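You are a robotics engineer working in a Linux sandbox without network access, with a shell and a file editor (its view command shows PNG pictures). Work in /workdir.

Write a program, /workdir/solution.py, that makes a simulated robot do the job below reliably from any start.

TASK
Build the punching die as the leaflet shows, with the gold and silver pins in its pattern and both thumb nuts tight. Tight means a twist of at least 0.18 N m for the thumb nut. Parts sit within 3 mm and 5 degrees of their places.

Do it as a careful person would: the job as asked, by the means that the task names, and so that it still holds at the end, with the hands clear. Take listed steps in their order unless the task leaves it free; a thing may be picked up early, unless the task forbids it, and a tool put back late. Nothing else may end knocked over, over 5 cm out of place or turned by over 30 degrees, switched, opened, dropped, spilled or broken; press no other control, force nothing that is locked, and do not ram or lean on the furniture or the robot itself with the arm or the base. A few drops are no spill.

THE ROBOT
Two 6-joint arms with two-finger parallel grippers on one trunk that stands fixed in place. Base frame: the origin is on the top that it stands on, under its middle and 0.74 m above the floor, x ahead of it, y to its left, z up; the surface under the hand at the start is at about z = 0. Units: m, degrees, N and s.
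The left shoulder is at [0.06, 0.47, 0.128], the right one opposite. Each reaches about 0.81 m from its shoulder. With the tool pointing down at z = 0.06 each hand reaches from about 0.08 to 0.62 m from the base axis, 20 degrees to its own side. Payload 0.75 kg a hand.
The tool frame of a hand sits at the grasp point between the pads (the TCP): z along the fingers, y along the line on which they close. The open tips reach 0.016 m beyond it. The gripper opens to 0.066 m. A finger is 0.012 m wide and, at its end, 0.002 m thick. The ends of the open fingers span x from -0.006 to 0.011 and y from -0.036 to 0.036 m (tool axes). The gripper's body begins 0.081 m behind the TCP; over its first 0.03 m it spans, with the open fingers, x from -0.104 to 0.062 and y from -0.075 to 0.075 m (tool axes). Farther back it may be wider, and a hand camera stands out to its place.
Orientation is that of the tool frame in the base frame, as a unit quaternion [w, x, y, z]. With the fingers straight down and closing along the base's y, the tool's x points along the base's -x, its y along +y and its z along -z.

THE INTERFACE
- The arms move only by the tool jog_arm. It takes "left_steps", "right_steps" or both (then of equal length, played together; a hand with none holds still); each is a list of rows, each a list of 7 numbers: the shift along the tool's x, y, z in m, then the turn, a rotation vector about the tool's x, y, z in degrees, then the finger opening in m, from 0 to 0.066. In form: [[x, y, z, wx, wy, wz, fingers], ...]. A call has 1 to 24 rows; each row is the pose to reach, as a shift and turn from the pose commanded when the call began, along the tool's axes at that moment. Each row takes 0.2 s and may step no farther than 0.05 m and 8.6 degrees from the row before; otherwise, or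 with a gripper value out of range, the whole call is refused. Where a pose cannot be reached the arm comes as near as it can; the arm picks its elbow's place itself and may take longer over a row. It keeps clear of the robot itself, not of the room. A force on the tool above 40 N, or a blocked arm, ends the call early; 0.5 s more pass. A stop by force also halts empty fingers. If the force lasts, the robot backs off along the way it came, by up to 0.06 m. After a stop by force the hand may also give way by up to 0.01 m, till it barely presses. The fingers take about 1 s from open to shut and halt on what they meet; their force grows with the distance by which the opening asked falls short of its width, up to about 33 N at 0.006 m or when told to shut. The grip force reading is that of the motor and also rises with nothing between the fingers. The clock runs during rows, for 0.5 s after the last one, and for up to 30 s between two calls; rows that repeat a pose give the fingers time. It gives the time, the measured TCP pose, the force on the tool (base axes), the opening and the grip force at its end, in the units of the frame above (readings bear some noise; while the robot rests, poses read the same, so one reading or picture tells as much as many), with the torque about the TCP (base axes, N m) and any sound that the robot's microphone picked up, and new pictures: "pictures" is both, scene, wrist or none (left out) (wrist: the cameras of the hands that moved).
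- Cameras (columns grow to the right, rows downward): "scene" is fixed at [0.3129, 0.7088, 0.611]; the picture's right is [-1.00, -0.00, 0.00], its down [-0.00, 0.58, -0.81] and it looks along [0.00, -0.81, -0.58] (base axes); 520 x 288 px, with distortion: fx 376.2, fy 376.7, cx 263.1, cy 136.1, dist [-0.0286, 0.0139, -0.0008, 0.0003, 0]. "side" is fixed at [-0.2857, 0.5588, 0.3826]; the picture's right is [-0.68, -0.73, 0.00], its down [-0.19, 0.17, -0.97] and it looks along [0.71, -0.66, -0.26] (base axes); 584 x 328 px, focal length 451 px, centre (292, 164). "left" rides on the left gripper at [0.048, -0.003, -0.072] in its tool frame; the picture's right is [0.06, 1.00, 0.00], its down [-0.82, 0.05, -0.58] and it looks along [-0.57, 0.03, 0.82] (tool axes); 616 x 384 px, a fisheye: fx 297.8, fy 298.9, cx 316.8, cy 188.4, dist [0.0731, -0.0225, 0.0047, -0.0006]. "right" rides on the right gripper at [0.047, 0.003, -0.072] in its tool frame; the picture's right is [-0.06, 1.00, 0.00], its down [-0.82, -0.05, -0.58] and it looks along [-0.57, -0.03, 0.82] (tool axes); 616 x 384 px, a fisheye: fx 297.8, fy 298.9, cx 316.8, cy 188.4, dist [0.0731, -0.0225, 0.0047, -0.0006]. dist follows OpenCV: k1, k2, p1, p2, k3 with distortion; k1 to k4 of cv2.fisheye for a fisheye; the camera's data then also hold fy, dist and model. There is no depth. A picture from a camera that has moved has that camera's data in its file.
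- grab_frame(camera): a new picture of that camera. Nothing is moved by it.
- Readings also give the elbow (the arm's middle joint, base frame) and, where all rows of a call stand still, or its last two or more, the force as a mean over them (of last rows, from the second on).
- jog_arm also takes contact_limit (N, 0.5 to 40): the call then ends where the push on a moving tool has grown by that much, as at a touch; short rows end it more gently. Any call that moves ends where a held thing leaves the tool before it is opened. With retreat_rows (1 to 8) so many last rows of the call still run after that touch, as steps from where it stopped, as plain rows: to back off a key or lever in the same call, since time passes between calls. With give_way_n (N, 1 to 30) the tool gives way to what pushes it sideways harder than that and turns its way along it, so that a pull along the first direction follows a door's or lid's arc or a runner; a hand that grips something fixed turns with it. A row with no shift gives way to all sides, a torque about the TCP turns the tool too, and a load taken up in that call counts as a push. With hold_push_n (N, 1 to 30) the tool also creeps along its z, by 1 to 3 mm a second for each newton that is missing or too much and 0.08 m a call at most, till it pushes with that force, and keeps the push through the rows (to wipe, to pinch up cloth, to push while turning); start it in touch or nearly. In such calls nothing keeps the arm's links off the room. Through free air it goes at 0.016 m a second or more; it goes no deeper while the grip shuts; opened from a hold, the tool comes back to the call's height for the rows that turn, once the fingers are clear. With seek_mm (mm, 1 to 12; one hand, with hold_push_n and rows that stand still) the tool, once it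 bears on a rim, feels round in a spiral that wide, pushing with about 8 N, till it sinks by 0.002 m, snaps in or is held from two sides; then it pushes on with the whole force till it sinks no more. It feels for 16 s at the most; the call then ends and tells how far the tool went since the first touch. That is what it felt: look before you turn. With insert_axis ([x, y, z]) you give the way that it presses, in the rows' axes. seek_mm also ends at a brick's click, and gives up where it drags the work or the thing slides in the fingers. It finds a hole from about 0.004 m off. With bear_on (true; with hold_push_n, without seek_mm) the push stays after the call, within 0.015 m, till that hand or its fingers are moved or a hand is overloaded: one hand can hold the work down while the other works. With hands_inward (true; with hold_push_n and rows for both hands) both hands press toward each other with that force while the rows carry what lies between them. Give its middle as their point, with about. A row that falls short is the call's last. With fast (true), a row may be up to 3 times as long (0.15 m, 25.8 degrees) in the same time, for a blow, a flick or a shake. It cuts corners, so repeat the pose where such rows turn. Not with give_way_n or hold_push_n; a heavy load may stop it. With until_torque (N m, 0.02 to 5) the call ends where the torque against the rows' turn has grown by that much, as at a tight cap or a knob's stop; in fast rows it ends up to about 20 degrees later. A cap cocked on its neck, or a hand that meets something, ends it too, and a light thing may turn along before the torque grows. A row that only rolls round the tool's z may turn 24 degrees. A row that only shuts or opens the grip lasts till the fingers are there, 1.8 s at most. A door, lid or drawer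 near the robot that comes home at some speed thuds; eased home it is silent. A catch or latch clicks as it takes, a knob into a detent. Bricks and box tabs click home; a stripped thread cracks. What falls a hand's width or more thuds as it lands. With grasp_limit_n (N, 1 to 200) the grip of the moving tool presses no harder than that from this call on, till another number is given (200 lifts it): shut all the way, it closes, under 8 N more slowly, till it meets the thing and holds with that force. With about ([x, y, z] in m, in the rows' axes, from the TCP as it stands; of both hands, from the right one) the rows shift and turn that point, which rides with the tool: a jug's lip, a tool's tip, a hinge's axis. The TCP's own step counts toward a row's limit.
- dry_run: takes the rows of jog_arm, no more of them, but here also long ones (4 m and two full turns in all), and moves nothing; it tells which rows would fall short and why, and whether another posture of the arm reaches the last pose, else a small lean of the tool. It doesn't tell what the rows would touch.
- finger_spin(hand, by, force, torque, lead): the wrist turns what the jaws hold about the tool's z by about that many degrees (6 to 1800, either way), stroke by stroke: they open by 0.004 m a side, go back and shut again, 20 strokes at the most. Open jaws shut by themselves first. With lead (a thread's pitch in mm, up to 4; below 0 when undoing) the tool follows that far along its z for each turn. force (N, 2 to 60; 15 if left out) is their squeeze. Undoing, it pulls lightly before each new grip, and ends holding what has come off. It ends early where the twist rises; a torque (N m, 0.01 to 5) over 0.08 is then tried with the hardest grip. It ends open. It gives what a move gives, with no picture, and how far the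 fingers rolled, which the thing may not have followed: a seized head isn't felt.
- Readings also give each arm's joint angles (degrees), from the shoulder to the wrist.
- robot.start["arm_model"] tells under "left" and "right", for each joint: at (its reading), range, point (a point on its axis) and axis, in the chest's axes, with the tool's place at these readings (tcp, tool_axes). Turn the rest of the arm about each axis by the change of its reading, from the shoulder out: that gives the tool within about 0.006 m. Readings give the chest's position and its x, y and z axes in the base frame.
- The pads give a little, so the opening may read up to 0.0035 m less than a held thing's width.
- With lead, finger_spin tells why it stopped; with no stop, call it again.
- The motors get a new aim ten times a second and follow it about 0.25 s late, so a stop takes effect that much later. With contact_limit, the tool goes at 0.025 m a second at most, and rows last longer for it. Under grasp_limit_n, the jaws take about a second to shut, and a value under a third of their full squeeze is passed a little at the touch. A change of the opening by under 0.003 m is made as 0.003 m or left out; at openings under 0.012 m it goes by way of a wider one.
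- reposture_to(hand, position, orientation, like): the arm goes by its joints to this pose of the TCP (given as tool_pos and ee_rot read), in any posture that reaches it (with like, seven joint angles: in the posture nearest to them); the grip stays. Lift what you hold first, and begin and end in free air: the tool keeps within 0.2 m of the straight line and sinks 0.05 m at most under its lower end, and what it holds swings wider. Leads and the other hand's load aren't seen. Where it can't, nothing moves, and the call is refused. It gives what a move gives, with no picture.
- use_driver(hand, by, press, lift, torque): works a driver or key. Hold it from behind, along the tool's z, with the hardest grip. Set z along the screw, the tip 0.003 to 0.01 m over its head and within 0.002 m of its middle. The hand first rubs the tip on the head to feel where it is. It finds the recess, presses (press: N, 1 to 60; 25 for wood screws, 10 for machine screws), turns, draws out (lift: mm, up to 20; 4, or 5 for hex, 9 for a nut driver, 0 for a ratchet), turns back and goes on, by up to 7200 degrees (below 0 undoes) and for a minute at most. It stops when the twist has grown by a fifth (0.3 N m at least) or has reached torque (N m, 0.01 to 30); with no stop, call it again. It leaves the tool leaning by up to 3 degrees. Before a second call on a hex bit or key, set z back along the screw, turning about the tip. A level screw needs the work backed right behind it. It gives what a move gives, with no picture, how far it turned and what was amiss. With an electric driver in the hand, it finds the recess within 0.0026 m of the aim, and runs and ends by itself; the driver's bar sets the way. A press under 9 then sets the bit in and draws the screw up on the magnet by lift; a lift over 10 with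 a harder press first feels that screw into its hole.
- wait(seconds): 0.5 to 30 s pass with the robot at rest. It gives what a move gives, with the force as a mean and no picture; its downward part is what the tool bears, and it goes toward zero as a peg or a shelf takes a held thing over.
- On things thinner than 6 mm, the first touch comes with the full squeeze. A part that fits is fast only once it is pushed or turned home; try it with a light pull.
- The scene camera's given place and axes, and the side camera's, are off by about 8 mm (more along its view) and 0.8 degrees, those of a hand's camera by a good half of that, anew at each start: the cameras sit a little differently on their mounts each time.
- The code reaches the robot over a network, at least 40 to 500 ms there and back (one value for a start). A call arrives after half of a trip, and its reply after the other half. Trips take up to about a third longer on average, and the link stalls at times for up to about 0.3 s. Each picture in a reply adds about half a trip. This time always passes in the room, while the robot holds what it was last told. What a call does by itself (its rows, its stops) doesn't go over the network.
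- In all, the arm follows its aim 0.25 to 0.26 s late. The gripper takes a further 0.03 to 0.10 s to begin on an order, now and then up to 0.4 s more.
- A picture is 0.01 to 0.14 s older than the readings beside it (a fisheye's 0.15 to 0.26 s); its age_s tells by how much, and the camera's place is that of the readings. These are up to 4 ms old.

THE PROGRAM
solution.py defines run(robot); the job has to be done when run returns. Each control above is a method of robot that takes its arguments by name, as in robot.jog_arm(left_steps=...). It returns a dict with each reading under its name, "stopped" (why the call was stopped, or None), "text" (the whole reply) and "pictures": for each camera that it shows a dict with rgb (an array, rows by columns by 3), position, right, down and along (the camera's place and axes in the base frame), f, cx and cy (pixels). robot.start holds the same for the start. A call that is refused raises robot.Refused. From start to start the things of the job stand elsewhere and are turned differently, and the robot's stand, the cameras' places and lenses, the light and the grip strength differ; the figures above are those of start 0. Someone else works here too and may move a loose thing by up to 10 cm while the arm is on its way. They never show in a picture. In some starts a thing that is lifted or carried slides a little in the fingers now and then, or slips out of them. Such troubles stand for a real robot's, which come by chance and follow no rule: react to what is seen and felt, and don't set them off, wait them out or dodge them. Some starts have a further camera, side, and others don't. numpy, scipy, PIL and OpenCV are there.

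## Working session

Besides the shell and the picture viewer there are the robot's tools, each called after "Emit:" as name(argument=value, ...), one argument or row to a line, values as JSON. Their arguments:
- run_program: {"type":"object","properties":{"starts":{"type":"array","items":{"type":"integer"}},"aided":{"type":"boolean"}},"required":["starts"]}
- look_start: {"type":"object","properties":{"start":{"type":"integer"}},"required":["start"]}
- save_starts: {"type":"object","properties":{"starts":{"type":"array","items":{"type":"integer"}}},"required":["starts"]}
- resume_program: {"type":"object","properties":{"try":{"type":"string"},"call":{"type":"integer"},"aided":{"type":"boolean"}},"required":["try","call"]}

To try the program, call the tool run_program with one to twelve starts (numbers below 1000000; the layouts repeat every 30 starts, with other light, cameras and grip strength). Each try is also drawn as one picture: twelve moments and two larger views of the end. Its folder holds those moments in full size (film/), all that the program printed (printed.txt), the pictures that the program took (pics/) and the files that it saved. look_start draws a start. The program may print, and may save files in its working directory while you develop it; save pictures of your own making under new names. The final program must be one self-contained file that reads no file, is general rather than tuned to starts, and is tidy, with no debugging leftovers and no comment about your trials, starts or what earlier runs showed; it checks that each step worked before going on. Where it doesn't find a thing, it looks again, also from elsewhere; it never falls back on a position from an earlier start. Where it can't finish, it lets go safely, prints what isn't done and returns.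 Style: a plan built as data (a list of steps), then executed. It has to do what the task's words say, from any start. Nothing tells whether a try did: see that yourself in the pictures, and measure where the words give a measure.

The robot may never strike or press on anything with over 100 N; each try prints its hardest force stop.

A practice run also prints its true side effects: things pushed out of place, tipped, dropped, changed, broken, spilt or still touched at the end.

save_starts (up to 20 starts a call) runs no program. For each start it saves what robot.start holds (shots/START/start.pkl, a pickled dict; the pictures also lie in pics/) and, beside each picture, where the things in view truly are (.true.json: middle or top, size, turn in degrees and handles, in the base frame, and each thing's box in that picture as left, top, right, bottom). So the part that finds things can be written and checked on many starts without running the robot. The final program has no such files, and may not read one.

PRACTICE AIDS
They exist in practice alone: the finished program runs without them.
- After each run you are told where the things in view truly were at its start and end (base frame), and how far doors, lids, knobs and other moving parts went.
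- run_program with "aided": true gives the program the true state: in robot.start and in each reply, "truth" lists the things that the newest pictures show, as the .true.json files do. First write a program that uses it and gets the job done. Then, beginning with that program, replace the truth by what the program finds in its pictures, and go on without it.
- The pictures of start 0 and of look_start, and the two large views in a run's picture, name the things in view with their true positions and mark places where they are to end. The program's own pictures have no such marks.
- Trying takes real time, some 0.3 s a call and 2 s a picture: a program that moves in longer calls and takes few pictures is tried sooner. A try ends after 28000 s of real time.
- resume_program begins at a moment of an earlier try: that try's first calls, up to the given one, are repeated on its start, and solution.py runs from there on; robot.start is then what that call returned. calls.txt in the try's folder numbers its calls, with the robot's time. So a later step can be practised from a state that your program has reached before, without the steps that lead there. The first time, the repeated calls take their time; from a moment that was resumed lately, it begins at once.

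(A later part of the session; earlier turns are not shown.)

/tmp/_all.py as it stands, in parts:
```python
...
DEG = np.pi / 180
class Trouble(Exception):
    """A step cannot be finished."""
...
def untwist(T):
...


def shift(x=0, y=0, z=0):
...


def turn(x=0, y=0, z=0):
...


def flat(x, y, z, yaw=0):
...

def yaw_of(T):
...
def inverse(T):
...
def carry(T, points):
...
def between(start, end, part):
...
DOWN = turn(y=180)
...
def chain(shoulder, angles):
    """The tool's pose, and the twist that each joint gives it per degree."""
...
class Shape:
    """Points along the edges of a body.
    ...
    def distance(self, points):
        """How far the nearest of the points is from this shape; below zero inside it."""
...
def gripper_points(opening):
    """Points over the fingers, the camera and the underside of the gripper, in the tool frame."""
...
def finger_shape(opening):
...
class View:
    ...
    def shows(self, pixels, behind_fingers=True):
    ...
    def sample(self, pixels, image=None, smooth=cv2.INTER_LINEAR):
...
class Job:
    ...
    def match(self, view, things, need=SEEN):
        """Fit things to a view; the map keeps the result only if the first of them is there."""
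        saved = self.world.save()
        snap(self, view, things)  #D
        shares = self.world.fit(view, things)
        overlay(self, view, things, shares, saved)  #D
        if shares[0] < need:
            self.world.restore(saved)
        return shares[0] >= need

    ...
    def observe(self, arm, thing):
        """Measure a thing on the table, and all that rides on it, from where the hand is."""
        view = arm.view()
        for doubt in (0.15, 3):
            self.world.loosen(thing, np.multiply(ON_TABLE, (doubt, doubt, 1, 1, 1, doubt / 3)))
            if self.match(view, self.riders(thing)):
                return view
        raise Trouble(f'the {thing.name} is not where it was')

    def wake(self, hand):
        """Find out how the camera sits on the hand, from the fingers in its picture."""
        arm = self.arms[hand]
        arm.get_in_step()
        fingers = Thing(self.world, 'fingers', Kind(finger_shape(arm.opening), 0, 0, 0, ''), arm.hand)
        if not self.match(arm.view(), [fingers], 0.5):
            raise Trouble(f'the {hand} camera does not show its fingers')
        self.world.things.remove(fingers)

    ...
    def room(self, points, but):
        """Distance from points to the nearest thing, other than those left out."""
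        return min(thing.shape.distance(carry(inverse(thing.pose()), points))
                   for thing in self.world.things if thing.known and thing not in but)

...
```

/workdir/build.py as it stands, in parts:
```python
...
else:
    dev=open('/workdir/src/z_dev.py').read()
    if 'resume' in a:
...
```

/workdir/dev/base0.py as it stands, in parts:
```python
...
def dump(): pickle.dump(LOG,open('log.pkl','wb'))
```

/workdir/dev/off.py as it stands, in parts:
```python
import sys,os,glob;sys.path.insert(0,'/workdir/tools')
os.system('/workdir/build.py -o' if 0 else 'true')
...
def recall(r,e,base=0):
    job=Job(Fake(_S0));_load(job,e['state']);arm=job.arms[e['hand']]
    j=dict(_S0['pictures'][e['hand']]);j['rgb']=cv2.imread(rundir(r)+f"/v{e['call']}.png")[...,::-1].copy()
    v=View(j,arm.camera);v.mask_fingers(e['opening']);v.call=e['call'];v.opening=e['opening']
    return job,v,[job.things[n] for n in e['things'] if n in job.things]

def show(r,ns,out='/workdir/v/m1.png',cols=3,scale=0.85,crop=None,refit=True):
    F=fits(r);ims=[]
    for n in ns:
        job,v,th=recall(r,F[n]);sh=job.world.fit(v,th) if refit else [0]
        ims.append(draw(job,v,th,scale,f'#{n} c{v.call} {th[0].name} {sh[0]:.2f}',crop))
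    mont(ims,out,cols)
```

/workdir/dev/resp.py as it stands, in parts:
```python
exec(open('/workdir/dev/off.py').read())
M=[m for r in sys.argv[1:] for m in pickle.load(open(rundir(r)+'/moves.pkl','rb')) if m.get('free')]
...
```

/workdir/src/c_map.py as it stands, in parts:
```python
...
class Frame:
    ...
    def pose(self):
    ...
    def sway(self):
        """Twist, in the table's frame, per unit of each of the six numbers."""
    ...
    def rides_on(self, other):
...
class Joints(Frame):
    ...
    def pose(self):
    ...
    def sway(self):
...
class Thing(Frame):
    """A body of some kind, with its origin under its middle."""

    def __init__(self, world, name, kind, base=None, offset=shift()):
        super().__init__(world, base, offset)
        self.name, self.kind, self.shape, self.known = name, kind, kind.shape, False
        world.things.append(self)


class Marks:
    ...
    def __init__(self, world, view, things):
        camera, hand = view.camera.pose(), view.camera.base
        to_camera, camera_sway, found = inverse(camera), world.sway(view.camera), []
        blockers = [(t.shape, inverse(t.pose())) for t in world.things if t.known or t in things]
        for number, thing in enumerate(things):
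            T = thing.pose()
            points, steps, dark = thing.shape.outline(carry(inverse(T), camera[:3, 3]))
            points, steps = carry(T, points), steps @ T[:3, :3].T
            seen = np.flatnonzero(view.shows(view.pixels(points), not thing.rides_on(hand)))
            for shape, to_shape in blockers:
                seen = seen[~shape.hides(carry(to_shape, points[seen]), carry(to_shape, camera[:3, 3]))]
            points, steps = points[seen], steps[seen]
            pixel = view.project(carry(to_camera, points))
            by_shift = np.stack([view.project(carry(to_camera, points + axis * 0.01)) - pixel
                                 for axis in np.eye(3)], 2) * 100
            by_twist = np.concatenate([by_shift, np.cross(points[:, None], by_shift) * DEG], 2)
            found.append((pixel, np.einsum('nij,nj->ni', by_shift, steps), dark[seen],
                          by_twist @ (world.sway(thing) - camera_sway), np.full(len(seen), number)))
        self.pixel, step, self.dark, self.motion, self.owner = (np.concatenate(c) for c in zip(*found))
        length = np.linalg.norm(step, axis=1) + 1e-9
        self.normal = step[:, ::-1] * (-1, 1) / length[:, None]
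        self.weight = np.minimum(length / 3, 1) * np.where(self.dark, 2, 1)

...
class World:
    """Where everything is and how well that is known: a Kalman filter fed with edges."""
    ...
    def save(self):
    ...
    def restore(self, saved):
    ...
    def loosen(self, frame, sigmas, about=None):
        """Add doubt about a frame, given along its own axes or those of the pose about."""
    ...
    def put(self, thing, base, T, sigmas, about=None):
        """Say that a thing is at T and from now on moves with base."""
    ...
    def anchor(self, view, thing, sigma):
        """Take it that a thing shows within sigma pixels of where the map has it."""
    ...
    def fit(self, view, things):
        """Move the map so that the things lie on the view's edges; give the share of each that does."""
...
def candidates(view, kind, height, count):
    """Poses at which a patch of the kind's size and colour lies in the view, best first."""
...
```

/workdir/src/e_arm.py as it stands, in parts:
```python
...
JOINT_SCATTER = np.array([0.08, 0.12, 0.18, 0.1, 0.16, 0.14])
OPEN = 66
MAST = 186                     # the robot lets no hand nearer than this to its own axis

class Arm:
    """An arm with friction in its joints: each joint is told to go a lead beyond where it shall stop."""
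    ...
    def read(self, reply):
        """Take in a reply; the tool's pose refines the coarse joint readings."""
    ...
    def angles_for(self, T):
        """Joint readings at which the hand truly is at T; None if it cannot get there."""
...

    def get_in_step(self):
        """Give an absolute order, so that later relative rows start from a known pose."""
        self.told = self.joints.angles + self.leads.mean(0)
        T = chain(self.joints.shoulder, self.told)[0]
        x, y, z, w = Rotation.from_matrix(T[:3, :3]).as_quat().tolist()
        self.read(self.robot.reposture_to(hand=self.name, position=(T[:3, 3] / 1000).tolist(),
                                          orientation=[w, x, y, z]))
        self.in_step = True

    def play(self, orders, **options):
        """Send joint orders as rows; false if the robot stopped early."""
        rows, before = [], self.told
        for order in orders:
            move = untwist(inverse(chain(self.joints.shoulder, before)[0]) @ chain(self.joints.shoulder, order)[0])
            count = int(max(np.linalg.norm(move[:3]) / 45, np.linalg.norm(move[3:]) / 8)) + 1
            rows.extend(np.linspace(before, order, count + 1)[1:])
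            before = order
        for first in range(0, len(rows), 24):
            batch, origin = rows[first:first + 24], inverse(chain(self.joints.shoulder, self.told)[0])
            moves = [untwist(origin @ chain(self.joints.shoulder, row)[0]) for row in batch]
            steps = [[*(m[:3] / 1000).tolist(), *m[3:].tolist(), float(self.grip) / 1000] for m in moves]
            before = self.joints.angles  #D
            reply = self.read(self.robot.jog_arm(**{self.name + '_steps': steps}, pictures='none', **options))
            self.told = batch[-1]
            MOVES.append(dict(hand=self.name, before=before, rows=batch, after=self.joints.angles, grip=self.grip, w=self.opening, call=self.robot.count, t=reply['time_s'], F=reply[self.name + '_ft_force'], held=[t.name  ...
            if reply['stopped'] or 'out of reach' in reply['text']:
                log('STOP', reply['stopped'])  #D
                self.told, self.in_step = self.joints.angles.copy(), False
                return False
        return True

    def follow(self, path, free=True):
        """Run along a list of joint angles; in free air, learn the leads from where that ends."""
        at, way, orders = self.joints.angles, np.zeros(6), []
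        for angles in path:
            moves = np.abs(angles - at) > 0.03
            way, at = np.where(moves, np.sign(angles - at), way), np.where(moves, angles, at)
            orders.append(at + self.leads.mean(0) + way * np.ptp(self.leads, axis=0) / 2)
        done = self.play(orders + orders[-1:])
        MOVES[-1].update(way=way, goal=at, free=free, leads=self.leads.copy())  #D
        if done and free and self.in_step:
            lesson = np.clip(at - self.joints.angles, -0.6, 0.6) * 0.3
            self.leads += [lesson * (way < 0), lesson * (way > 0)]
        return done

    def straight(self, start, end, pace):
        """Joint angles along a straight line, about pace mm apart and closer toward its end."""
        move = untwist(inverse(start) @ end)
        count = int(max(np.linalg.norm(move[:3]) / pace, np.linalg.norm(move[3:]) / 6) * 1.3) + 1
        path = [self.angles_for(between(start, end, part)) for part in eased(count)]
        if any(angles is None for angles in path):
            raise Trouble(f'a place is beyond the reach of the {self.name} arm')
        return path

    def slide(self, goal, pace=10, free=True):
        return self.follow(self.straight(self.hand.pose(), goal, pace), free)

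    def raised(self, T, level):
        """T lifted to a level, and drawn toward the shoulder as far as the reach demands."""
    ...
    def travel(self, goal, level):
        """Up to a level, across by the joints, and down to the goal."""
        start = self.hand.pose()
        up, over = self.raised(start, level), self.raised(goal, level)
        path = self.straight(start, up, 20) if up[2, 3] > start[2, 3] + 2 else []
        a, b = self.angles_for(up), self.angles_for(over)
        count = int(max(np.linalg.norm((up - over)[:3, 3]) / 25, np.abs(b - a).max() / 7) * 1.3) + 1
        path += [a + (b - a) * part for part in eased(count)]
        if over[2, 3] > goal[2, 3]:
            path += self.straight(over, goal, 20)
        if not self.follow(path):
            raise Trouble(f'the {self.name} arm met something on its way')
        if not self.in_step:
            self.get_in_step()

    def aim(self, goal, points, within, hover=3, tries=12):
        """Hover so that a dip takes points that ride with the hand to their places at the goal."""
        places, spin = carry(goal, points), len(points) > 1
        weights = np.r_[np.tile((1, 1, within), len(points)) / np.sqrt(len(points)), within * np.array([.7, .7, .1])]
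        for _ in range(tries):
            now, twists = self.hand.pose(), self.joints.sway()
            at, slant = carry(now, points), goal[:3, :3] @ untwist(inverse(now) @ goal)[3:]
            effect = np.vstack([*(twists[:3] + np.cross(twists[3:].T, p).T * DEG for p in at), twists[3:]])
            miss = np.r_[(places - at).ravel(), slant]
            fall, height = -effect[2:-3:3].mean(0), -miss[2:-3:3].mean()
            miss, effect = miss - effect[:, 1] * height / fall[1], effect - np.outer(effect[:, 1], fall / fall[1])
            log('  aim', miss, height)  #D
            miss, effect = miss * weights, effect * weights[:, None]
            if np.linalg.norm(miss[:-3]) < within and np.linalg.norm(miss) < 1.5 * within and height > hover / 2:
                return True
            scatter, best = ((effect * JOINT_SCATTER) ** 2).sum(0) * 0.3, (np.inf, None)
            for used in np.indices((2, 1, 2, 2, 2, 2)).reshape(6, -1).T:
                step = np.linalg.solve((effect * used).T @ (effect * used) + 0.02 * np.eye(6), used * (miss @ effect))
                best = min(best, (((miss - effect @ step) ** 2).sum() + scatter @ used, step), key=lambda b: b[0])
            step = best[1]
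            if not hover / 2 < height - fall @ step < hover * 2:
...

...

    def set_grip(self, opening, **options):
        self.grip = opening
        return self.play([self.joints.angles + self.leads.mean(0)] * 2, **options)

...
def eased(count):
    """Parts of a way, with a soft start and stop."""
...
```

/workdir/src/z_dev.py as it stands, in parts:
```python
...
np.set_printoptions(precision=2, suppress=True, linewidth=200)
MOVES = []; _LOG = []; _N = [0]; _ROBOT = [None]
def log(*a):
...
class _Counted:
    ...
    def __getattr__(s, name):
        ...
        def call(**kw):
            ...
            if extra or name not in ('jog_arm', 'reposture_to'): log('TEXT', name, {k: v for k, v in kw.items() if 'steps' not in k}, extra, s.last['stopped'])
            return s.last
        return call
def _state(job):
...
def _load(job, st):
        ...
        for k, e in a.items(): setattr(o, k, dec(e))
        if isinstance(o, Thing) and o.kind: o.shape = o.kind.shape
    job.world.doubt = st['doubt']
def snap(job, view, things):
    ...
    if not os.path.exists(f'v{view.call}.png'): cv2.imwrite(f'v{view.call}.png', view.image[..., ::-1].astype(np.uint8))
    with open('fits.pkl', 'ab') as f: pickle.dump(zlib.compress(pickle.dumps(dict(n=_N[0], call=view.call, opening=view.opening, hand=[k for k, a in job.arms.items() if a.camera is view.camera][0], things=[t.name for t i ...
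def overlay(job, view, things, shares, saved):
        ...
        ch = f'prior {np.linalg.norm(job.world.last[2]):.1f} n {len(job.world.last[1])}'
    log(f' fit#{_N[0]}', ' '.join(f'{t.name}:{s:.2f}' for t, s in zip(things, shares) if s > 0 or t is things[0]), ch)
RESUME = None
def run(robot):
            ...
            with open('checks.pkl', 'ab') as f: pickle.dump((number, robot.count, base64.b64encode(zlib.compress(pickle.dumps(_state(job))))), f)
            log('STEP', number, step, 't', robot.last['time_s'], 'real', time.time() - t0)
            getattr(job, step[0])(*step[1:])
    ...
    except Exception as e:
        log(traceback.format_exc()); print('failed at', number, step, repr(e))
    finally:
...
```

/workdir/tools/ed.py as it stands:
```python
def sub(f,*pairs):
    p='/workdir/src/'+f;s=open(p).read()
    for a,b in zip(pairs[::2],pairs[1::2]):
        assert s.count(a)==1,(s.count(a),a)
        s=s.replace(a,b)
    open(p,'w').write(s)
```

View /workdir/v/m1.png

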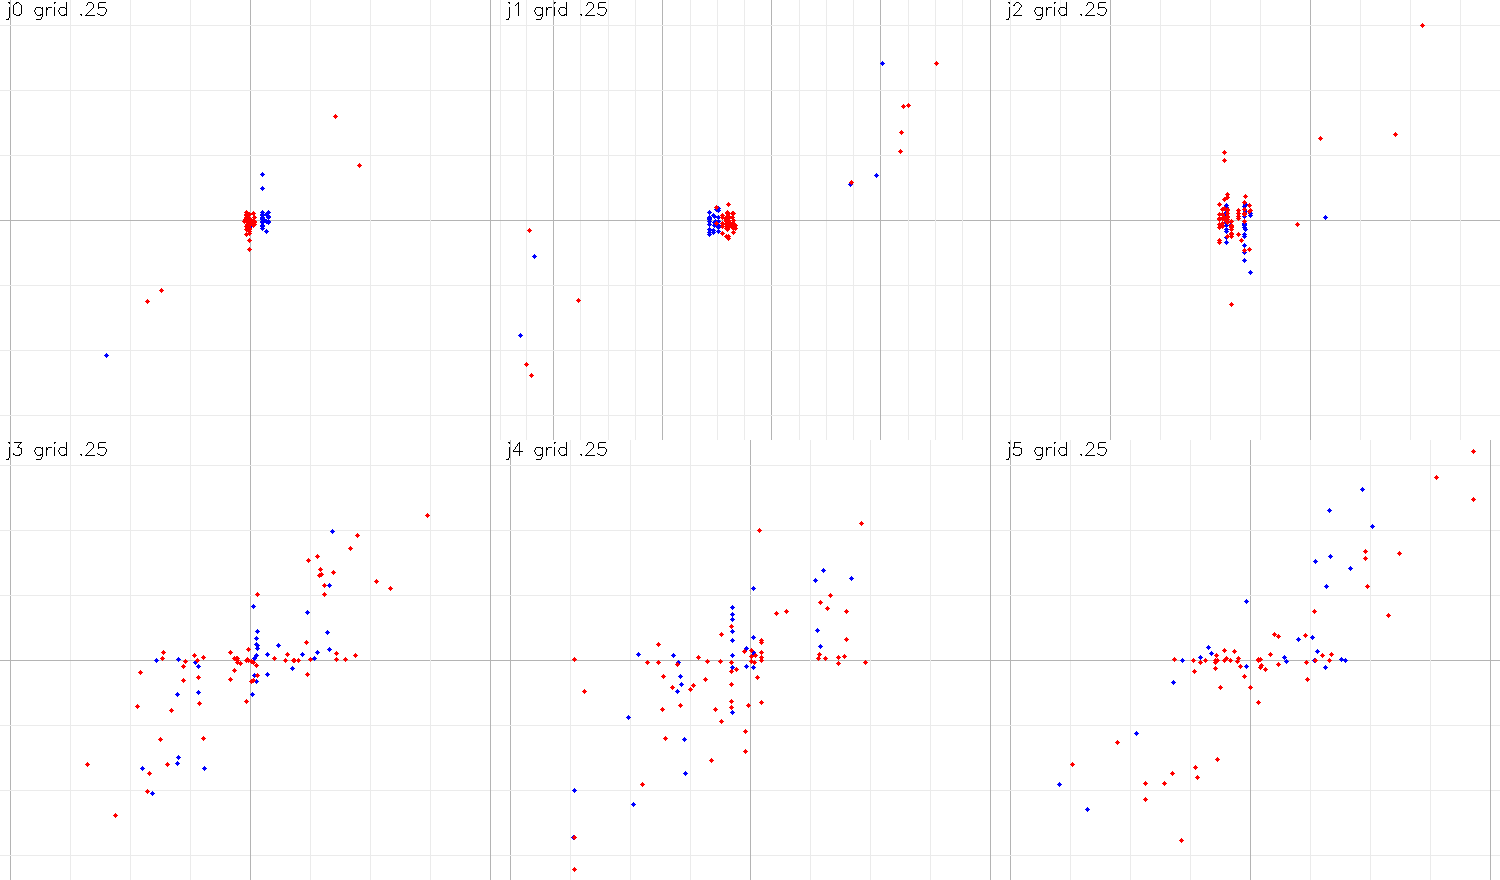

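```bash
cd /workdir && for d in 009_start0 009_start10 016_start10; do ls -l --time-style=full-iso runs/$d | awk '{print $7,$9}' | sort | sed -n '2p;3p;$p'; ls -l --time-style=full-iso runs/$d/pics | awk '{print $7,$9}' | sort | sed -n '2p;$p'; tail -1 runs/$d/calls.txt | cut -c1-100; echo; done; nproc; ps aux | head -20 | cut -c1-150
```

```text
00:00:00.000000000 calls.txt
00:00:00.000000000 film.png
01:57:59.360817461 film
00:00:00.000000000 000_left.json
00:00:00.000000000 002_left.png
2 1.2 s grab_frame

00:00:00.000000000 calls.txt
00:00:00.000000000 film.png
01:57:59.380817462 film
00:00:00.000000000 000_left.json
00:00:00.000000000 002_left.png
2 1.2 s grab_frame

00:00:00.000000000 calls.txt
00:00:00.000000000 film.png
02:46:32.284940323 film
00:00:00.000000000 310_right.json
00:00:00.000000000 555_right.png
507 823.4 s jog_arm

2
USER       PID %CPU %MEM    VSZ   RSS TTY      STAT START   TIME COMMAND
root         1  0.3  0.3  65012 13036 ?        S<Ll 01:22   0:16 /process_api --firecracker-init --addr 0.0.0.0:2024 --max-ws-buffer-size 32768 --bloc
root         2  0.0  0.0      0     0 ?        S    01:22   0:00 [kthreadd]
root         3  0.0  0.0      0     0 ?        S    01:22   0:00 [pool_workqueue_release]
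root         4  0.0  0.0      0     0 ?        I<   01:22   0:00 [kworker/R-rcu_gp]
root         5  0.0  0.0      0     0 ?        I<   01:22   0:00 [kworker/R-sync_wq]
root         6  0.0  0.0      0     0 ?        I<   01:22   0:00 [kworker/R-kvfree_rcu_reclaim]
root         7  0.0  0.0      0     0 ?        I<   01:22   0:00 [kworker/R-slub_flushwq]
root         8  0.0  0.0      0     0 ?        I<   01:22   0:00 [kworker/R-netns]
root        10  0.0  0.0      0     0 ?        I<   01:22   0:00 [kworker/0:0H-kblockd]
root        13  0.0  0.0      0     0 ?        I<   01:22   0:00 [kworker/R-mm_percpu_wq]
root        14  0.0  0.0      0     0 ?        S    01:22   0:00 [ksoftirqd/0]
root        15  0.0  0.0      0     0 ?        I    01:22   0:00 [rcu_preempt]
root        16  0.0  0.0      0     0 ?        S    01:22   0:00 [rcu_exp_par_gp_kthread_worker/0]
root        17  0.0  0.0      0     0 ?        S    01:22   0:00 [rcu_exp_gp_kthread_worker]
root        18  0.0  0.0      0     0 ?        S    01:22   0:00 [migration/0]
root        19  0.0  0.0      0     0 ?        I<   01:22   0:00 [kworker/R-vmap_drain]
root        20  0.0  0.0      0     0 ?        I<   01:22   0:00 [kworker/R-vmap_drain_helpers]
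root        21  0.0  0.0      0     0 ?        S    01:22   0:00 [cpuhp/0]
root        22  0.0  0.0      0     0 ?        S    01:22   0:00 [cpuhp/1]
```

```bash
cd /workdir && cp -r src /tmp/src_v1 && cat > src/d_kit.py <<'E'
# ---------------------------------------------------------------- the kit

class Kind:
    """Shape, outer size and colour of a kind of thing; tips is how high over its foot it is gripped."""

    def __init__(self, name, shape, size, colour, tips=0):
        self.name, self.shape, self.colour, self.tips = name, shape, colour, tips
        self.length, self.width, self.height = size
        self.round = self.length == self.width


POSTS = {'left': 121.9, 'right': -121.9}          # along the die, whose x points to the robot's left
POST_TOP = 92
PIN_HOLES = (3.5 - np.arange(8)) * 25.4
RACK_HOLES = (3.5 - np.arange(8)) * 36


def ring_kind(name, radius, bore, height, chamfer, colour, tips, hub=0):
    shape = Shape(cylinders=[(0, 0, radius, hub, height, chamfer, chamfer)], rims=[(0, 0, bore, height - chamfer)])
    return Kind(name, shape, (2 * radius, 2 * radius, height), colour, tips)


def bar_kind(name, width, height, post_hole, pin_hole, colour, tips):
    holes = [(x, 0, post_hole, height) for x in POSTS.values()]
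    holes += [(x, 0, pin_hole, height) for x in PIN_HOLES if pin_hole]
    shape = Shape([(273.8, width, 0, height)], **{'rims' if colour == 'black' else 'holes': holes})
    return Kind(name, shape, (273.8, width, height), colour, tips)


def pin_kind(name, length, colour):
    shape = Shape(cylinders=[(0, 0, 3, 0, length - 10, 0.6, 0), (0, 0, 6.4, length - 10, length, 0, 0.6)])
    return Kind(name, shape, (12.8, 12.8, length), colour, length - 8)


DIE = Kind('die', Shape([(283.8, 72, 0, 18)], [(x, 0, 4, 18, POST_TOP, 0, 1) for x in POSTS.values()],
                        [(x, 0, 3.1, 18) for x in PIN_HOLES]), (284, 72, 18), 'grey')
TRAY = Kind('tray', Shape([(168, 108, 0, 10)]), (168, 108, 10), 'wood')
RACK = Kind('rack', Shape([(290, 48, 0, 6), (290, 32, 6, 30)]), (290, 48, 15), 'wood')
GUIDE_BAR = bar_kind('guide bar', 30, 14, 4.3, 3.3, 'light', 3)
PIN_CARRIER = bar_kind('pin carrier', 26, 8, 4.2, 3.1, 'black', 1)
PRESSURE_BAR = bar_kind('pressure bar', 24, 8, 4.5, 0, 'blue', 1)
SPACER = ring_kind('spacer', 12.55, 4.6, 5, 0.65, 'wood', 0.6)
BUFFER = ring_kind('buffer', 10.55, 4.55, 20, 1, 'red', 9)
NUT = ring_kind('thumb nut', 13.8, 4.2, 14, 0, 'black', 5, hub=4.3)
GOLD_PIN, SILVER_PIN = pin_kind('gold pin', 51, 'wood'), pin_kind('silver pin', 47, 'grey')
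BARS, PINS = (GUIDE_BAR, PIN_CARRIER, PRESSURE_BAR), (GOLD_PIN, SILVER_PIN)
RAIL_TOP, RACK_FLOOR = 12, 6
ON_TRAY = [(kind, shift(x, y, z)) for kind, x, z in ((SPACER, -60, 18), (BUFFER, 0, 10), (NUT, 60, 10))
           for y in (30, -30)]


E
python3 - <<'E'
import sys;sys.path.insert(0,'/workdir/tools')
from ed import sub
sub('c_map.py',
'''    def __init__(self, world, name, kind, base=None, offset=shift()):
        super().__init__(world, base, offset)
        self.name, self.kind, self.shape, self.known = name, kind, kind.shape, False
''','''    def __init__(self, world, kind, base=None, offset=shift()):
        super().__init__(world, base, offset)
        self.kind, self.known = kind, False
''',
"blockers = [(t.shape,","blockers = [(t.kind.shape,",
"thing.shape.outline","thing.kind.shape.outline")
s=open('/workdir/src/e_arm.py').read()
a=s.index("    def aim(");b=s.index("    def set_grip")
s=s[:a]+'''    def effect(self, point):
        """How a point that rides with the hand moves per degree of each joint."""
        twists = self.joints.sway()
        return twists[:3] + np.cross(twists[3:].T, point).T * DEG

    def hover(self, goal, height):
        """The pose from which a dip by that height leads to the goal."""
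        arm_length = np.linalg.norm((goal[:3, 3] - self.joints.shoulder)[:2])
        angles = self.reach(goal) + self.joints.offset - SHOULDER * height / arm_length / DEG
        return chain(self.joints.shoulder, angles)[0] @ self.hand.offset

    def aim(self, goal, points, within, height, tries):
        """Hover so that a dip takes points that ride with the hand to their places at the goal.

        The joints move in small jumps, so only those are moved that are worth their scatter.
        """
        places = carry(goal, points)
        weights = np.r_[np.ones(places.size) / np.sqrt(len(places)), np.multiply((0.6, 0.6, 0.1), within)]
        for _ in range(tries):
            now = self.hand.pose()
            at, slant = carry(now, points), goal[:3, :3] @ untwist(inverse(now) @ goal)[3:]
            effect = np.vstack([*map(self.effect, at), self.joints.sway()[3:]])
            miss = np.r_[(places - at).ravel(), slant]
            fall, above = -effect[2:-3:3].mean(0), -miss[2:-3:3].mean()
            miss -= effect[:, 1] * above / fall[1]
            effect -= np.outer(effect[:, 1], fall / fall[1])
            log('  aim', miss, above)  #D
            miss[2:-3:3] *= 0.3; effect[2:-3:3] *= 0.3
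            miss, effect = miss * weights, effect * weights[:, None]
            if np.linalg.norm(miss[:-3]) < within and np.linalg.norm(miss) < 1.5 * within and above > height - 2:
                return
            scatter, best = ((effect * JOINT_SCATTER) ** 2).sum(0) * 0.3, (np.inf, None)
            for used in np.indices((2, 1, 2, 2, 2, 2)).reshape(6, -1).T:
                step = np.linalg.solve((effect * used).T @ (effect * used) + 0.02 * np.eye(6), used * (miss @ effect))
                best = min(best, (((miss - effect @ step) ** 2).sum() + scatter @ used, step), key=lambda b: b[0])
            step = best[1]
            if not -1.5 < above - fall @ step - height < 3:
                step[1] = (above - fall @ step - height) / fall[1]
            log('     step', step)  #D
            self.follow([self.joints.angles + step])

    def dip(self, depth, slack=0.7, push=4):
        """Lower the hand by the shoulder alone: the other joints stay stuck, so it does not stray.

        Gives what is left of the depth; a hand that is held up is told to go push mm farther.
        """
        start, fall = self.joints.angles, -self.effect(self.hand.pose()[:3, 3])[2]
        order = start + self.leads.mean(0) + SHOULDER * np.ptp(self.leads, axis=0) / 2
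        told = np.linspace(0, depth - 2, int(abs(depth) / 3) + 2)[1:]
        while True:
            self.play([order + SHOULDER * part / fall[1] for part in (*told, told[-1])])
            left = depth - (self.joints.angles - start) @ fall
            log('  dip', depth, 'told', told[-1], 'left', left)  #D
            if left < slack or told[-1] >= depth + push:
                return left
            told = [min(told[-1] + max(left, 1), depth + push)]

'''+s[b:]
open('/workdir/src/e_arm.py','w').write(s)
sub('e_arm.py',
"OPEN = 66\n","SHOULDER = np.eye(6)[1]\nOPEN = 66\n",
'''    def get_in_step(self):''','''    def reach(self, T):
        angles = self.angles_for(T)
        if angles is None:
            raise Trouble(f'a place is beyond the reach of the {self.name} arm')
        return angles

    def get_in_step(self):''',
'''        path = [self.angles_for(between(start, end, part)) for part in eased(count)]
        if any(angles is None for angles in path):
            raise Trouble(f'a place is beyond the reach of the {self.name} arm')
        return path
''','''        return [self.reach(between(start, end, part)) for part in eased(count)]
''',
'"""Send joint orders as rows; false if the robot stopped early."""','"""Send joint orders as rows."""',
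"held=[t.name for","held=[t.kind.name for",
'''                self.told, self.in_step = self.joints.angles.copy(), False
                return False
        return True
''','''                self.told, self.in_step = self.joints.angles.copy(), False
                raise Trouble(f'the {self.name} arm stopped early ({reply["stopped"] or "out of reach"})')
''',
"        done = self.play(orders + orders[-1:])\n","        self.play(orders + orders[-1:])\n",
"        if done and free and self.in_step:","        if free and self.in_step:",
"        return done\n","",
"        return self.follow(self.straight(self.hand.pose(), goal, pace), free)","        self.follow(self.straight(self.hand.pose(), goal, pace), free)",
'''        if not self.follow(path):
            raise Trouble(f'the {self.name} arm met something on its way')
''','''        self.follow(path)
''',
"        return self.play([self.joints.angles + self.leads.mean(0)] * 2, **options)","        self.play([self.joints.angles + self.leads.mean(0)] * 2, **options)")
E
cat > src/f_job.py <<'E'
# ---------------------------------------------------------------- seeing

SEEN = 0.45                    # share of a thing's outline that has to lie on edges
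OVER_ALL = POST_TOP + 22       # what travels keeps above this height
ON_TABLE = np.array([1, 1, 0.02, 0.005, 0.005, 1])
PADS = shift(3, 0, 12)         # where the pads bear, in the tool frame

# Places of the hand (x, y, z, yaw) from which the left or the right camera overlooks the table.
LOOKOUTS = {'left': ((265, 150, 290, 0), (215, 230, 260, 0), (350, 170, 260, 0), (170, 130, 270, 0)),
            'right': ((265, -150, 290, 0), (330, -365, 290, 90), (380, -170, 250, 0), (170, -130, 270, 0))}


class Bench:
    """The arms, the things on the table, and the ways to look at them."""

    def __init__(self, robot):
        self.world = world = World()
        self.arms = {name: Arm(robot, world, name) for name in ('left', 'right')}
        self.one = {kind: Thing(world, kind) for kind in (DIE, TRAY, RACK, *BARS)}
        self.die, self.tray, self.rack = self.one[DIE], self.one[TRAY], self.one[RACK]
        riders = [Thing(world, kind, self.tray, offset) for kind, offset in ON_TRAY]
        riders += [Thing(world, GOLD_PIN, self.rack, shift(x, 0, RACK_FLOOR)) for x in RACK_HOLES]
        for thing in riders:
            world.loosen(thing, (0.3, 0.3, 0.1, 0.4, 0.4, 0))

    def riders(self, base):
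        return [base] + [thing for thing in self.world.things if thing.rides_on(base) and thing is not base]

    def match(self, view, things, need=SEEN):
        """Fit things to a view; the map keeps the result only if the first of them is there."""
        saved = self.world.save()
        snap(self, view, things)  #D
        shares = self.world.fit(view, things)
        overlay(self, view, things, shares, saved)  #D
        if shares[0] < need:
            self.world.restore(saved)
            return {}
        return dict(zip(things, shares))

    def wake(self, hand):
        """Find out how the camera sits on the hand, from the fingers in its picture."""
        arm = self.arms[hand]
        arm.get_in_step()
        fingers = Thing(self.world, Kind('fingers', finger_shape(arm.opening), (0, 0, 0), ''), arm.hand)
        if not self.match(arm.view(), [fingers]):
            raise Trouble(f'the {hand} camera does not show its fingers')
        self.world.things.remove(fingers)

    def make_way(self, arm):
        for other in self.arms.values():
            if other is not arm and other.hand.pose()[1, 3] * other.side < 350:
                other.travel(flat(240, 400 * other.side, 200, 0) @ DOWN, 200)

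    def spot(self, view, thing):
        """Look for a long thing anywhere in a view."""
        before, was_known, best = self.world.save(), thing.known, (0.6, None)
        group, heading = self.riders(thing), yaw_of(thing.pose()) if thing.known else 90
        for guess in candidates(view, thing.kind, RAIL_TOP * (thing.kind in BARS), 3):
            ways = sorted((guess, guess @ turn(z=180)), key=lambda T: -np.cos((yaw_of(T) - heading) * DEG))
            for T in ways[:1 + (thing is self.tray and not was_known)]:
                self.world.put(thing, None, T, ON_TABLE * (60, 60, 1, 1, 1, 20))
                self.world.anchor(view, thing, 4)
                snap(self, view, group)  #D
                shares = self.world.fit(view, group)
                overlay(self, view, group, shares, before)  #D
                share = (shares[0] + np.median(shares)) / 2
                if share > best[0]:
                    best = share, self.world.save()
                self.world.restore(before)
            if best[0] > 0.8:
                break
        thing.known = was_known
        if best[1]:
            self.world.restore(best[1])
            for member in group:
                member.known = True
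        return best[1] is not None

    def overlook(self, arm, thing):
        """A pose of the hand from which its camera has the whole length of a thing in view."""
        x, y = thing.pose()[:2, 3]
        ways = [arm.raised(flat(x, y, 260, yaw_of(thing.pose()) + side) @ shift(-35) @ DOWN, 0) for side in (-90, 90)
                if arm.angles_for(flat(250, 200 * arm.side, 200, yaw_of(thing.pose()) + side) @ DOWN) is not None]
        return min(ways, key=lambda T: abs(arm.reach(T)[5]))

    def find(self, hand, kind, first=0):
        """Look from one place after another until a long thing has been seen from end to end."""
        arm, thing = self.arms[hand], self.one[kind]
        places = [flat(*place) @ DOWN for place in np.roll(LOOKOUTS[hand], -first, 0)]
        self.make_way(arm)
        for place in [None] * thing.known + places:
            for closer in (place is None, True):
                arm.travel(self.overlook(arm, thing) if closer else place, OVER_ALL + 60)
                view = arm.view()
                if not self.spot(view, thing):
                    break
                ends = carry(thing.pose(), [(x * kind.length / 2, 0, kind.height) for x in (-1, 1)])
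                if closer or view.shows(view.pixels(ends)).all():
                    return view
        raise Trouble(f'the {kind.name} is nowhere to be seen')

    def sort_pins(self):
        """Tell the gold pins in the rack from the silver ones: they are the four yellowest."""
        arm, pins = self.arms['right'], self.riders(self.rack)[1:]
        patch = np.c_[np.indices((3, 3)).reshape(2, -1).T * 2.5 - 2.5, np.full(9, 49)]
        view = self.find(arm.name, RACK)
        pixels = view.pixels(np.array([carry(pin.pose(), patch) for pin in pins]))
        if not view.shows(pixels).all():
            raise Trouble('some pins are out of sight')
        red, _, blue = np.moveaxis(np.log(view.sample(pixels) + 6), -1, 0)
        log('yellow', np.median(red - blue, 1))  #D
        for number in np.argsort(np.median(red - blue, 1))[:4]:
            pins[number].kind = SILVER_PIN

    def observe(self, arm, thing, doubts=(2, 6)):
        """Measure a thing on the table, and all that rides on it, from where the hand is."""
        view = arm.view()
        for doubt in doubts:
            self.world.loosen(thing, ON_TABLE * (doubt, doubt, 1, 1, 1, doubt / 3))
            view.shares = self.match(view, self.riders(thing))
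            if view.shares:
                return view
        raise Trouble(f'the {thing.kind.name} is not where it was')

    def measure_held(self, arm, part, view, looseness):
        """Find out how a part lies between the pads; give how far its foot has strayed."""
        ends = feet(part.kind)
        before = carry(part.offset, ends)
        self.world.loosen(part, looseness, arm.hand.pose() @ PADS)
        if not self.match(view, [part]):
            raise Trouble(f'the {part.kind.name} has slipped')
        log('  held', untwist(inverse(PADS) @ part.offset @ DOWN)[:3], carry(part.offset, ends) - before, 'w', arm.opening)  #D
        return np.linalg.norm(carry(part.offset, ends) - before, axis=1).max()


def feet(kind):
    """The points of a part that have to meet a post or a hole."""
    return [(x, 0, 0) for x in ((0,) if kind.round else POSTS.values())]


# ---------------------------------------------------------------- handling

class Job(Bench):
    """The steps of the plan."""

    def room(self, points, but):
        """Distance from points to the nearest thing, other than those left out."""
        return min(thing.kind.shape.distance(carry(inverse(thing.pose()), points))
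                   for thing in self.world.things if thing.known and thing not in but)

    def choose(self, arm, options, opening, but, rise):
        """Of (cost, hand pose) pairs, the one with the easiest reach and enough room for the gripper."""
        best, points = (np.inf, None), gripper_points(opening)
        for cost, T in options:
            angles = arm.angles_for(shift(z=rise) @ T)
            if angles is not None and arm.angles_for(T) is not None:
                cost += max(50 - angles[2], 0) + abs(angles[5]) / 30
                if cost < best[0]:
                    cost += 3 * max(8 - self.room(carry(T, points), but), 0)
                    best = min(best, (cost, T), key=lambda pair: pair[0])
        return best

    def grip_for(self, arm, part):
        """The cost of the best grip on a part, and the hand's pose for it."""
        kind = part.kind
        options = [(lean / 2, part.pose() @ shift(z=kind.tips + 4) @ turn(z=yaw) @ turn(y=-lean) @ DOWN
                    @ inverse(PADS) @ shift(3 * (kind is NUT)))
                   for yaw in range(0, 360, 15 if kind.round else 180) for lean in (0, 10, 20)[:1 + 2 * (kind in PINS)]]
        return self.choose(arm, options, kind.width + 12, (part, part.base), 40)

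    def pick(self, arm, part):
        kind, fixture = part.kind, part.base or part
        cost, hold = self.grip_for(arm, part)
        if hold is None:
            raise Trouble(f'the {kind.name} is beyond the reach of the {arm.name} arm')
        log('pick', kind.name, cost, arm.angles_for(hold))  #D
        grip, height = inverse(part.pose()) @ hold, kind.height - kind.tips + 4
        self.make_way(arm)
        arm.grip = OPEN
        arm.travel(shift(z=height + 20) @ hold, OVER_ALL + 16)
        if self.observe(arm, fixture).shares[part] < SEEN:
            raise Trouble(f'the {kind.name} is not where it was')
        arm.grip = kind.width + 12
        arm.slide(arm.hover(part.pose() @ grip, height))
        if self.observe(arm, fixture, (0.2,)).shares[part] < SEEN:
            raise Trouble(f'the {kind.name} is not where it was')
        pads = carry(PADS, [(0, 0, 0)] if kind.round else [(-25, 0, 0), (25, 0, 0)])
        arm.aim(part.pose() @ grip, pads, 0.8, height, 6)
        arm.dip((arm.hand.pose() - part.pose() @ grip)[2, 3], push=2)
        self.observe(arm, fixture, (0.2,))
        arm.set_grip(0)
        log('grip', arm.opening, untwist(inverse(grip) @ inverse(part.pose()) @ arm.hand.pose()))  #D
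        if abs(arm.opening - kind.width + 1) > 3:
            raise Trouble(f'the fingers missed the {kind.name}')
        lies = inverse(arm.hand.pose()) @ part.pose()
        centred = shift(y=-carry(lies, (0, 0, kind.tips + 4))[1]) @ lies
        self.world.put(part, arm.hand, arm.hand.pose() @ centred, (0.7, 0.4, 0.5, 1, 1, 1), arm.hand.pose() @ PADS)
        arm.slide(shift(z=40) @ arm.hand.pose(), free=False)
        if not self.match(arm.view(), [part]) if kind not in PINS else False: log('NOT HELD?')  #D

    def travel_with(self, arm, part, goal):
        """Carry a part over everything to where the hand is at the goal."""
        arm.travel(goal, OVER_ALL + (goal - goal @ part.offset)[2, 3])

    def let_go(self, arm, part, base, T, sigmas):
        arm.set_grip(part.kind.width + 10)
        self.world.put(part, base, T, sigmas)
        arm.slide(shift(z=max(30, OVER_ALL - arm.hand.pose()[2, 3])) @ arm.hand.pose(), free=False)

    def set_down(self, arm, part):
        """Put a ring on the table where both hands can get at it."""
        spots = [shift(x, y) for x in range(195, 400, 10) for y in range(-90, 100, 15)]
        spots = [T for T in spots if all(a.angles_for(shift(z=90) @ T @ DOWN) is not None for a in self.arms.values())]
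        spot = max(spots, key=lambda T: min(self.room(carry(T, [(0, 0, 5)]), [part]), 45)
                   - abs(T[1, 3]) / 20 - T[0, 3] / 50)
        options = [(0, spot @ turn(z=yaw) @ inverse(part.offset)) for yaw in range(0, 360, 15)]
        hold = self.choose(arm, options, part.kind.width + 10, [part], 50)[1]
        self.travel_with(arm, part, arm.hover(hold, 8))
        self.measure_held(arm, part, arm.view(), (1, 0.2, 1, 0.5, 1.5, 0))
        arm.dip(part.pose()[2, 3] + 1.5, push=1)
        log('down', untwist(part.pose()))  #D
        self.let_go(arm, part, None, flat(*part.pose()[:2, 3], 0), ON_TABLE * (1, 1, 1, 1, 1, 0))

    def thread(self, arm, part, target, seat):
        """Get a held part started on its post or in its hole. target() is where its foot comes in."""
        kind = part.kind
        options = [(0, target() @ flat(0, 0, -seat, yaw) @ inverse(part.offset))
                   for yaw in range(0, 360, 15 if kind.round else 180)]
        cost, hold = self.choose(arm, options, kind.width + 10, [part] + [self.die] * (kind not in PINS), seat + 25)
        if hold is None:
            raise Trouble(f'the die is beyond the reach of the {arm.name} arm')
        heading = turn(z=yaw_of(inverse(target()) @ hold @ part.offset))
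        log('thread', kind.name, cost, arm.angles_for(hold))  #D

        def goal(*place):
            return target() @ shift(*place) @ heading @ inverse(part.offset)

        ends = feet(kind)
        for attempt in range(5):
            aside = arm.raised(goal(0, 65, 20), 0)
            if attempt:
                arm.travel(aside, 0) if arm.slide(goal(0, 0, 20), free=False) else arm.travel(aside, 0)
            else:
                self.travel_with(arm, part, aside)
            self.measure_held(arm, part, self.observe(arm, self.die), (1, 0.2, 1, 0.5, 1.5, 0.3))
            arm.travel(arm.hover(goal(0, 0, 0), 4), goal(0, 0, 16)[2, 3])
            if kind.round:
                view = self.observe(arm, self.die, (0.1,))
            arm.aim(goal(0, 0, 0), carry(part.offset, ends), 0.3 if kind in PINS else 0.45, 3.5, 16)
            arm.dip(carry(inverse(target()) @ part.pose(), ends)[:, 2].max() + 7, slack=3, push=1)
            self.measure_held(arm, part, arm.view(), (0.3, 0.1, 0.3, 0.2, 0.2 if kind in PINS else 1.5, 0.2))
            at = carry(inverse(target()) @ part.pose(), ends)
            log('dipped', attempt, at - ends @ heading[:3, :3].T)  #D
            if at[:, 2].max() < -3 or kind is NUT:
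                return goal
        raise Trouble(f'the {kind.name} does not go in')

    def mount(self, kind, hand, onto, x, mouth, seat):
        arm, onto = self.arms[hand], self.one[onto]
        part = min((thing for thing in self.world.things if thing.kind is kind and not thing.rides_on(self.die)),
                   key=lambda thing: np.linalg.norm(thing.pose()[:3, 3] - arm.joints.shoulder))
        if self.grip_for(arm, part)[0] > 40:
            other = self.arms['left' if hand == 'right' else 'right']
            self.pick(other, part)
            self.set_down(other, part)
        self.pick(arm, part)
        if onto is not self.die:
            self.world.loosen(onto, (0.2, 0.2, 0, 0, 0, 0.08))
        goal = self.thread(arm, part, lambda: onto.pose() @ shift(x, 0, mouth), mouth - seat)
        if kind is NUT:
            for _ in range(4):
                reply = arm.read(arm.robot.finger_spin(hand=hand, by=1080, force=15, torque=0.25, lead=1.25))
                arm.told, arm.in_step, arm.grip = arm.joints.angles.copy(), False, arm.opening
                log('spun', untwist(inverse(self.die.pose()) @ part.pose()), arm.opening, arm.joints.angles)  #D
                self.observe(arm, self.die)
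        else:
            arm.slide(arm.hover(goal(0, 0, seat - mouth), 3), 6, free=False)
            left = arm.dip((arm.hand.pose() - goal(0, 0, seat - mouth))[2, 3] + 0.5, push=3)
            log('seated', left)  #D
        self.let_go(arm, part, self.die, self.die.pose() @ shift(x, 0, onto.offset[2, 3] + seat),
                    (0.3, 0.3, 2, 0.1, 0.1, 0.05))
        shares = self.observe(arm, self.die).shares
        log('mounted', shares[part], untwist(part.offset) - (x, 0, onto.offset[2, 3] + seat, 0, 0, 0))  #D
        self.world.put(part, self.die, self.die.pose() @ shift(x, 0, onto.offset[2, 3] + seat), (0.3, 0.3, 0.1, 0.05, 0.05, 0.1))

    def stand_clear(self):
        self.make_way(None)


# ---------------------------------------------------------------- the plan

def on_posts(kind, seat):
    return [('mount', kind, hand, DIE, x, POST_TOP, seat) for hand, x in POSTS.items()]


def in_holes(kind, holes):
    return [('mount', kind, 'left' if hole <= 4 else 'right', PIN_CARRIER, PIN_HOLES[hole - 1], 8, 18 - kind.height)
            for hole in holes]


PLAN = [('wake', 'left'), ('wake', 'right'),
        ('find', 'right', DIE), ('find', 'right', GUIDE_BAR, 1), ('find', 'right', PIN_CARRIER, 1),
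        ('find', 'right', PRESSURE_BAR, 1), ('find', 'right', RACK, 2), ('sort_pins',),
        ('find', 'left', DIE), ('find', 'left', TRAY, 1),
        *on_posts(SPACER, 18),
        ('mount', GUIDE_BAR, 'right', DIE, 0, POST_TOP, 23),
        *on_posts(BUFFER, 37),
        ('mount', PIN_CARRIER, 'right', DIE, 0, POST_TOP, 57),
        *in_holes(GOLD_PIN, (1, 3, 8, 6)),
        *in_holes(SILVER_PIN, (7, 5, 2, 4)),
        ('mount', PRESSURE_BAR, 'right', DIE, 0, POST_TOP, 75),
        *on_posts(NUT, 83),
        ('stand_clear',)]


def run(robot):
    job = Job(robot)
    for step in PLAN:
        getattr(job, step[0])(*step[1:])
E
python3 - <<'E'
import sys;sys.path.insert(0,'/workdir/tools')
from ed import sub
sub('f_job.py',"                arm.travel(aside, 0) if arm.slide(goal(0, 0, 20), free=False) else arm.travel(aside, 0)\n","                arm.travel(aside, aside[2, 3])\n")
sub('z_dev.py',
"        if isinstance(o, Thing) and o.kind: o.shape = o.kind.shape\n","",
"things=[t.name for t in things], state=st","things=[job.world.frames.index(t) for t in things], state=st",
"f'{t.name}:{s:.2f}'","f'{t.kind.name[:6]}:{s:.2f}'",
"log('STEP', number, step, 't', robot.last['time_s'], 'real', time.time() - t0)","log('STEP', number, *step, 't', robot.last['time_s'], 'real', time.time() - t0, time.strftime('%X'))",
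"print('failed at', number, step, repr(e))","print('failed at', number, *step[:3], repr(e))",
"MOVES = [];","Kind.__repr__ = lambda s: s.name\n_TRUE = []\nMOVES = [];",
"            return s.last\n","""            if 'truth' in s.last and kw.get('pictures', 'none') != 'none':
                with open('truth.pkl', 'ab') as f: pickle.dump((s.count, s.last['truth']), f)
            return s.last
""")
s=open('/workdir/dev/off.py').read()
s=s.replace("[job.things[n] for n in e['things'] if n in job.things]","[job.world.frames[n] for n in e['things'] if isinstance(job.world.frames[n],Thing)]").replace("th[0].name","th[0].kind.name")
open('/workdir/dev/off.py','w').write(s)
E
python3 - <<'E'
import pickle
f=open('/workdir/runs/016_start10/checks.pkl','rb')
try:
    while 1: print(pickle.load(f)[:2],end=' ')
except EOFError: pass
E
```

```text
(25, 267) (26, 285) (27, 304) (28, 314) (29, 357) (30, 374) (31, 393) (32, 404) (33, 431) (34, 445) 
```

```bash
cd /workdir && python3 - <<'E'
import sys;sys.path.insert(0,'/workdir/tools')
from ed import sub
sub('f_job.py',"if self.grip_for(arm, part)[0] > 40:","if self.grip_for(arm, part)[1] is None:")
E
./build.py
```

```text
(no output)
```

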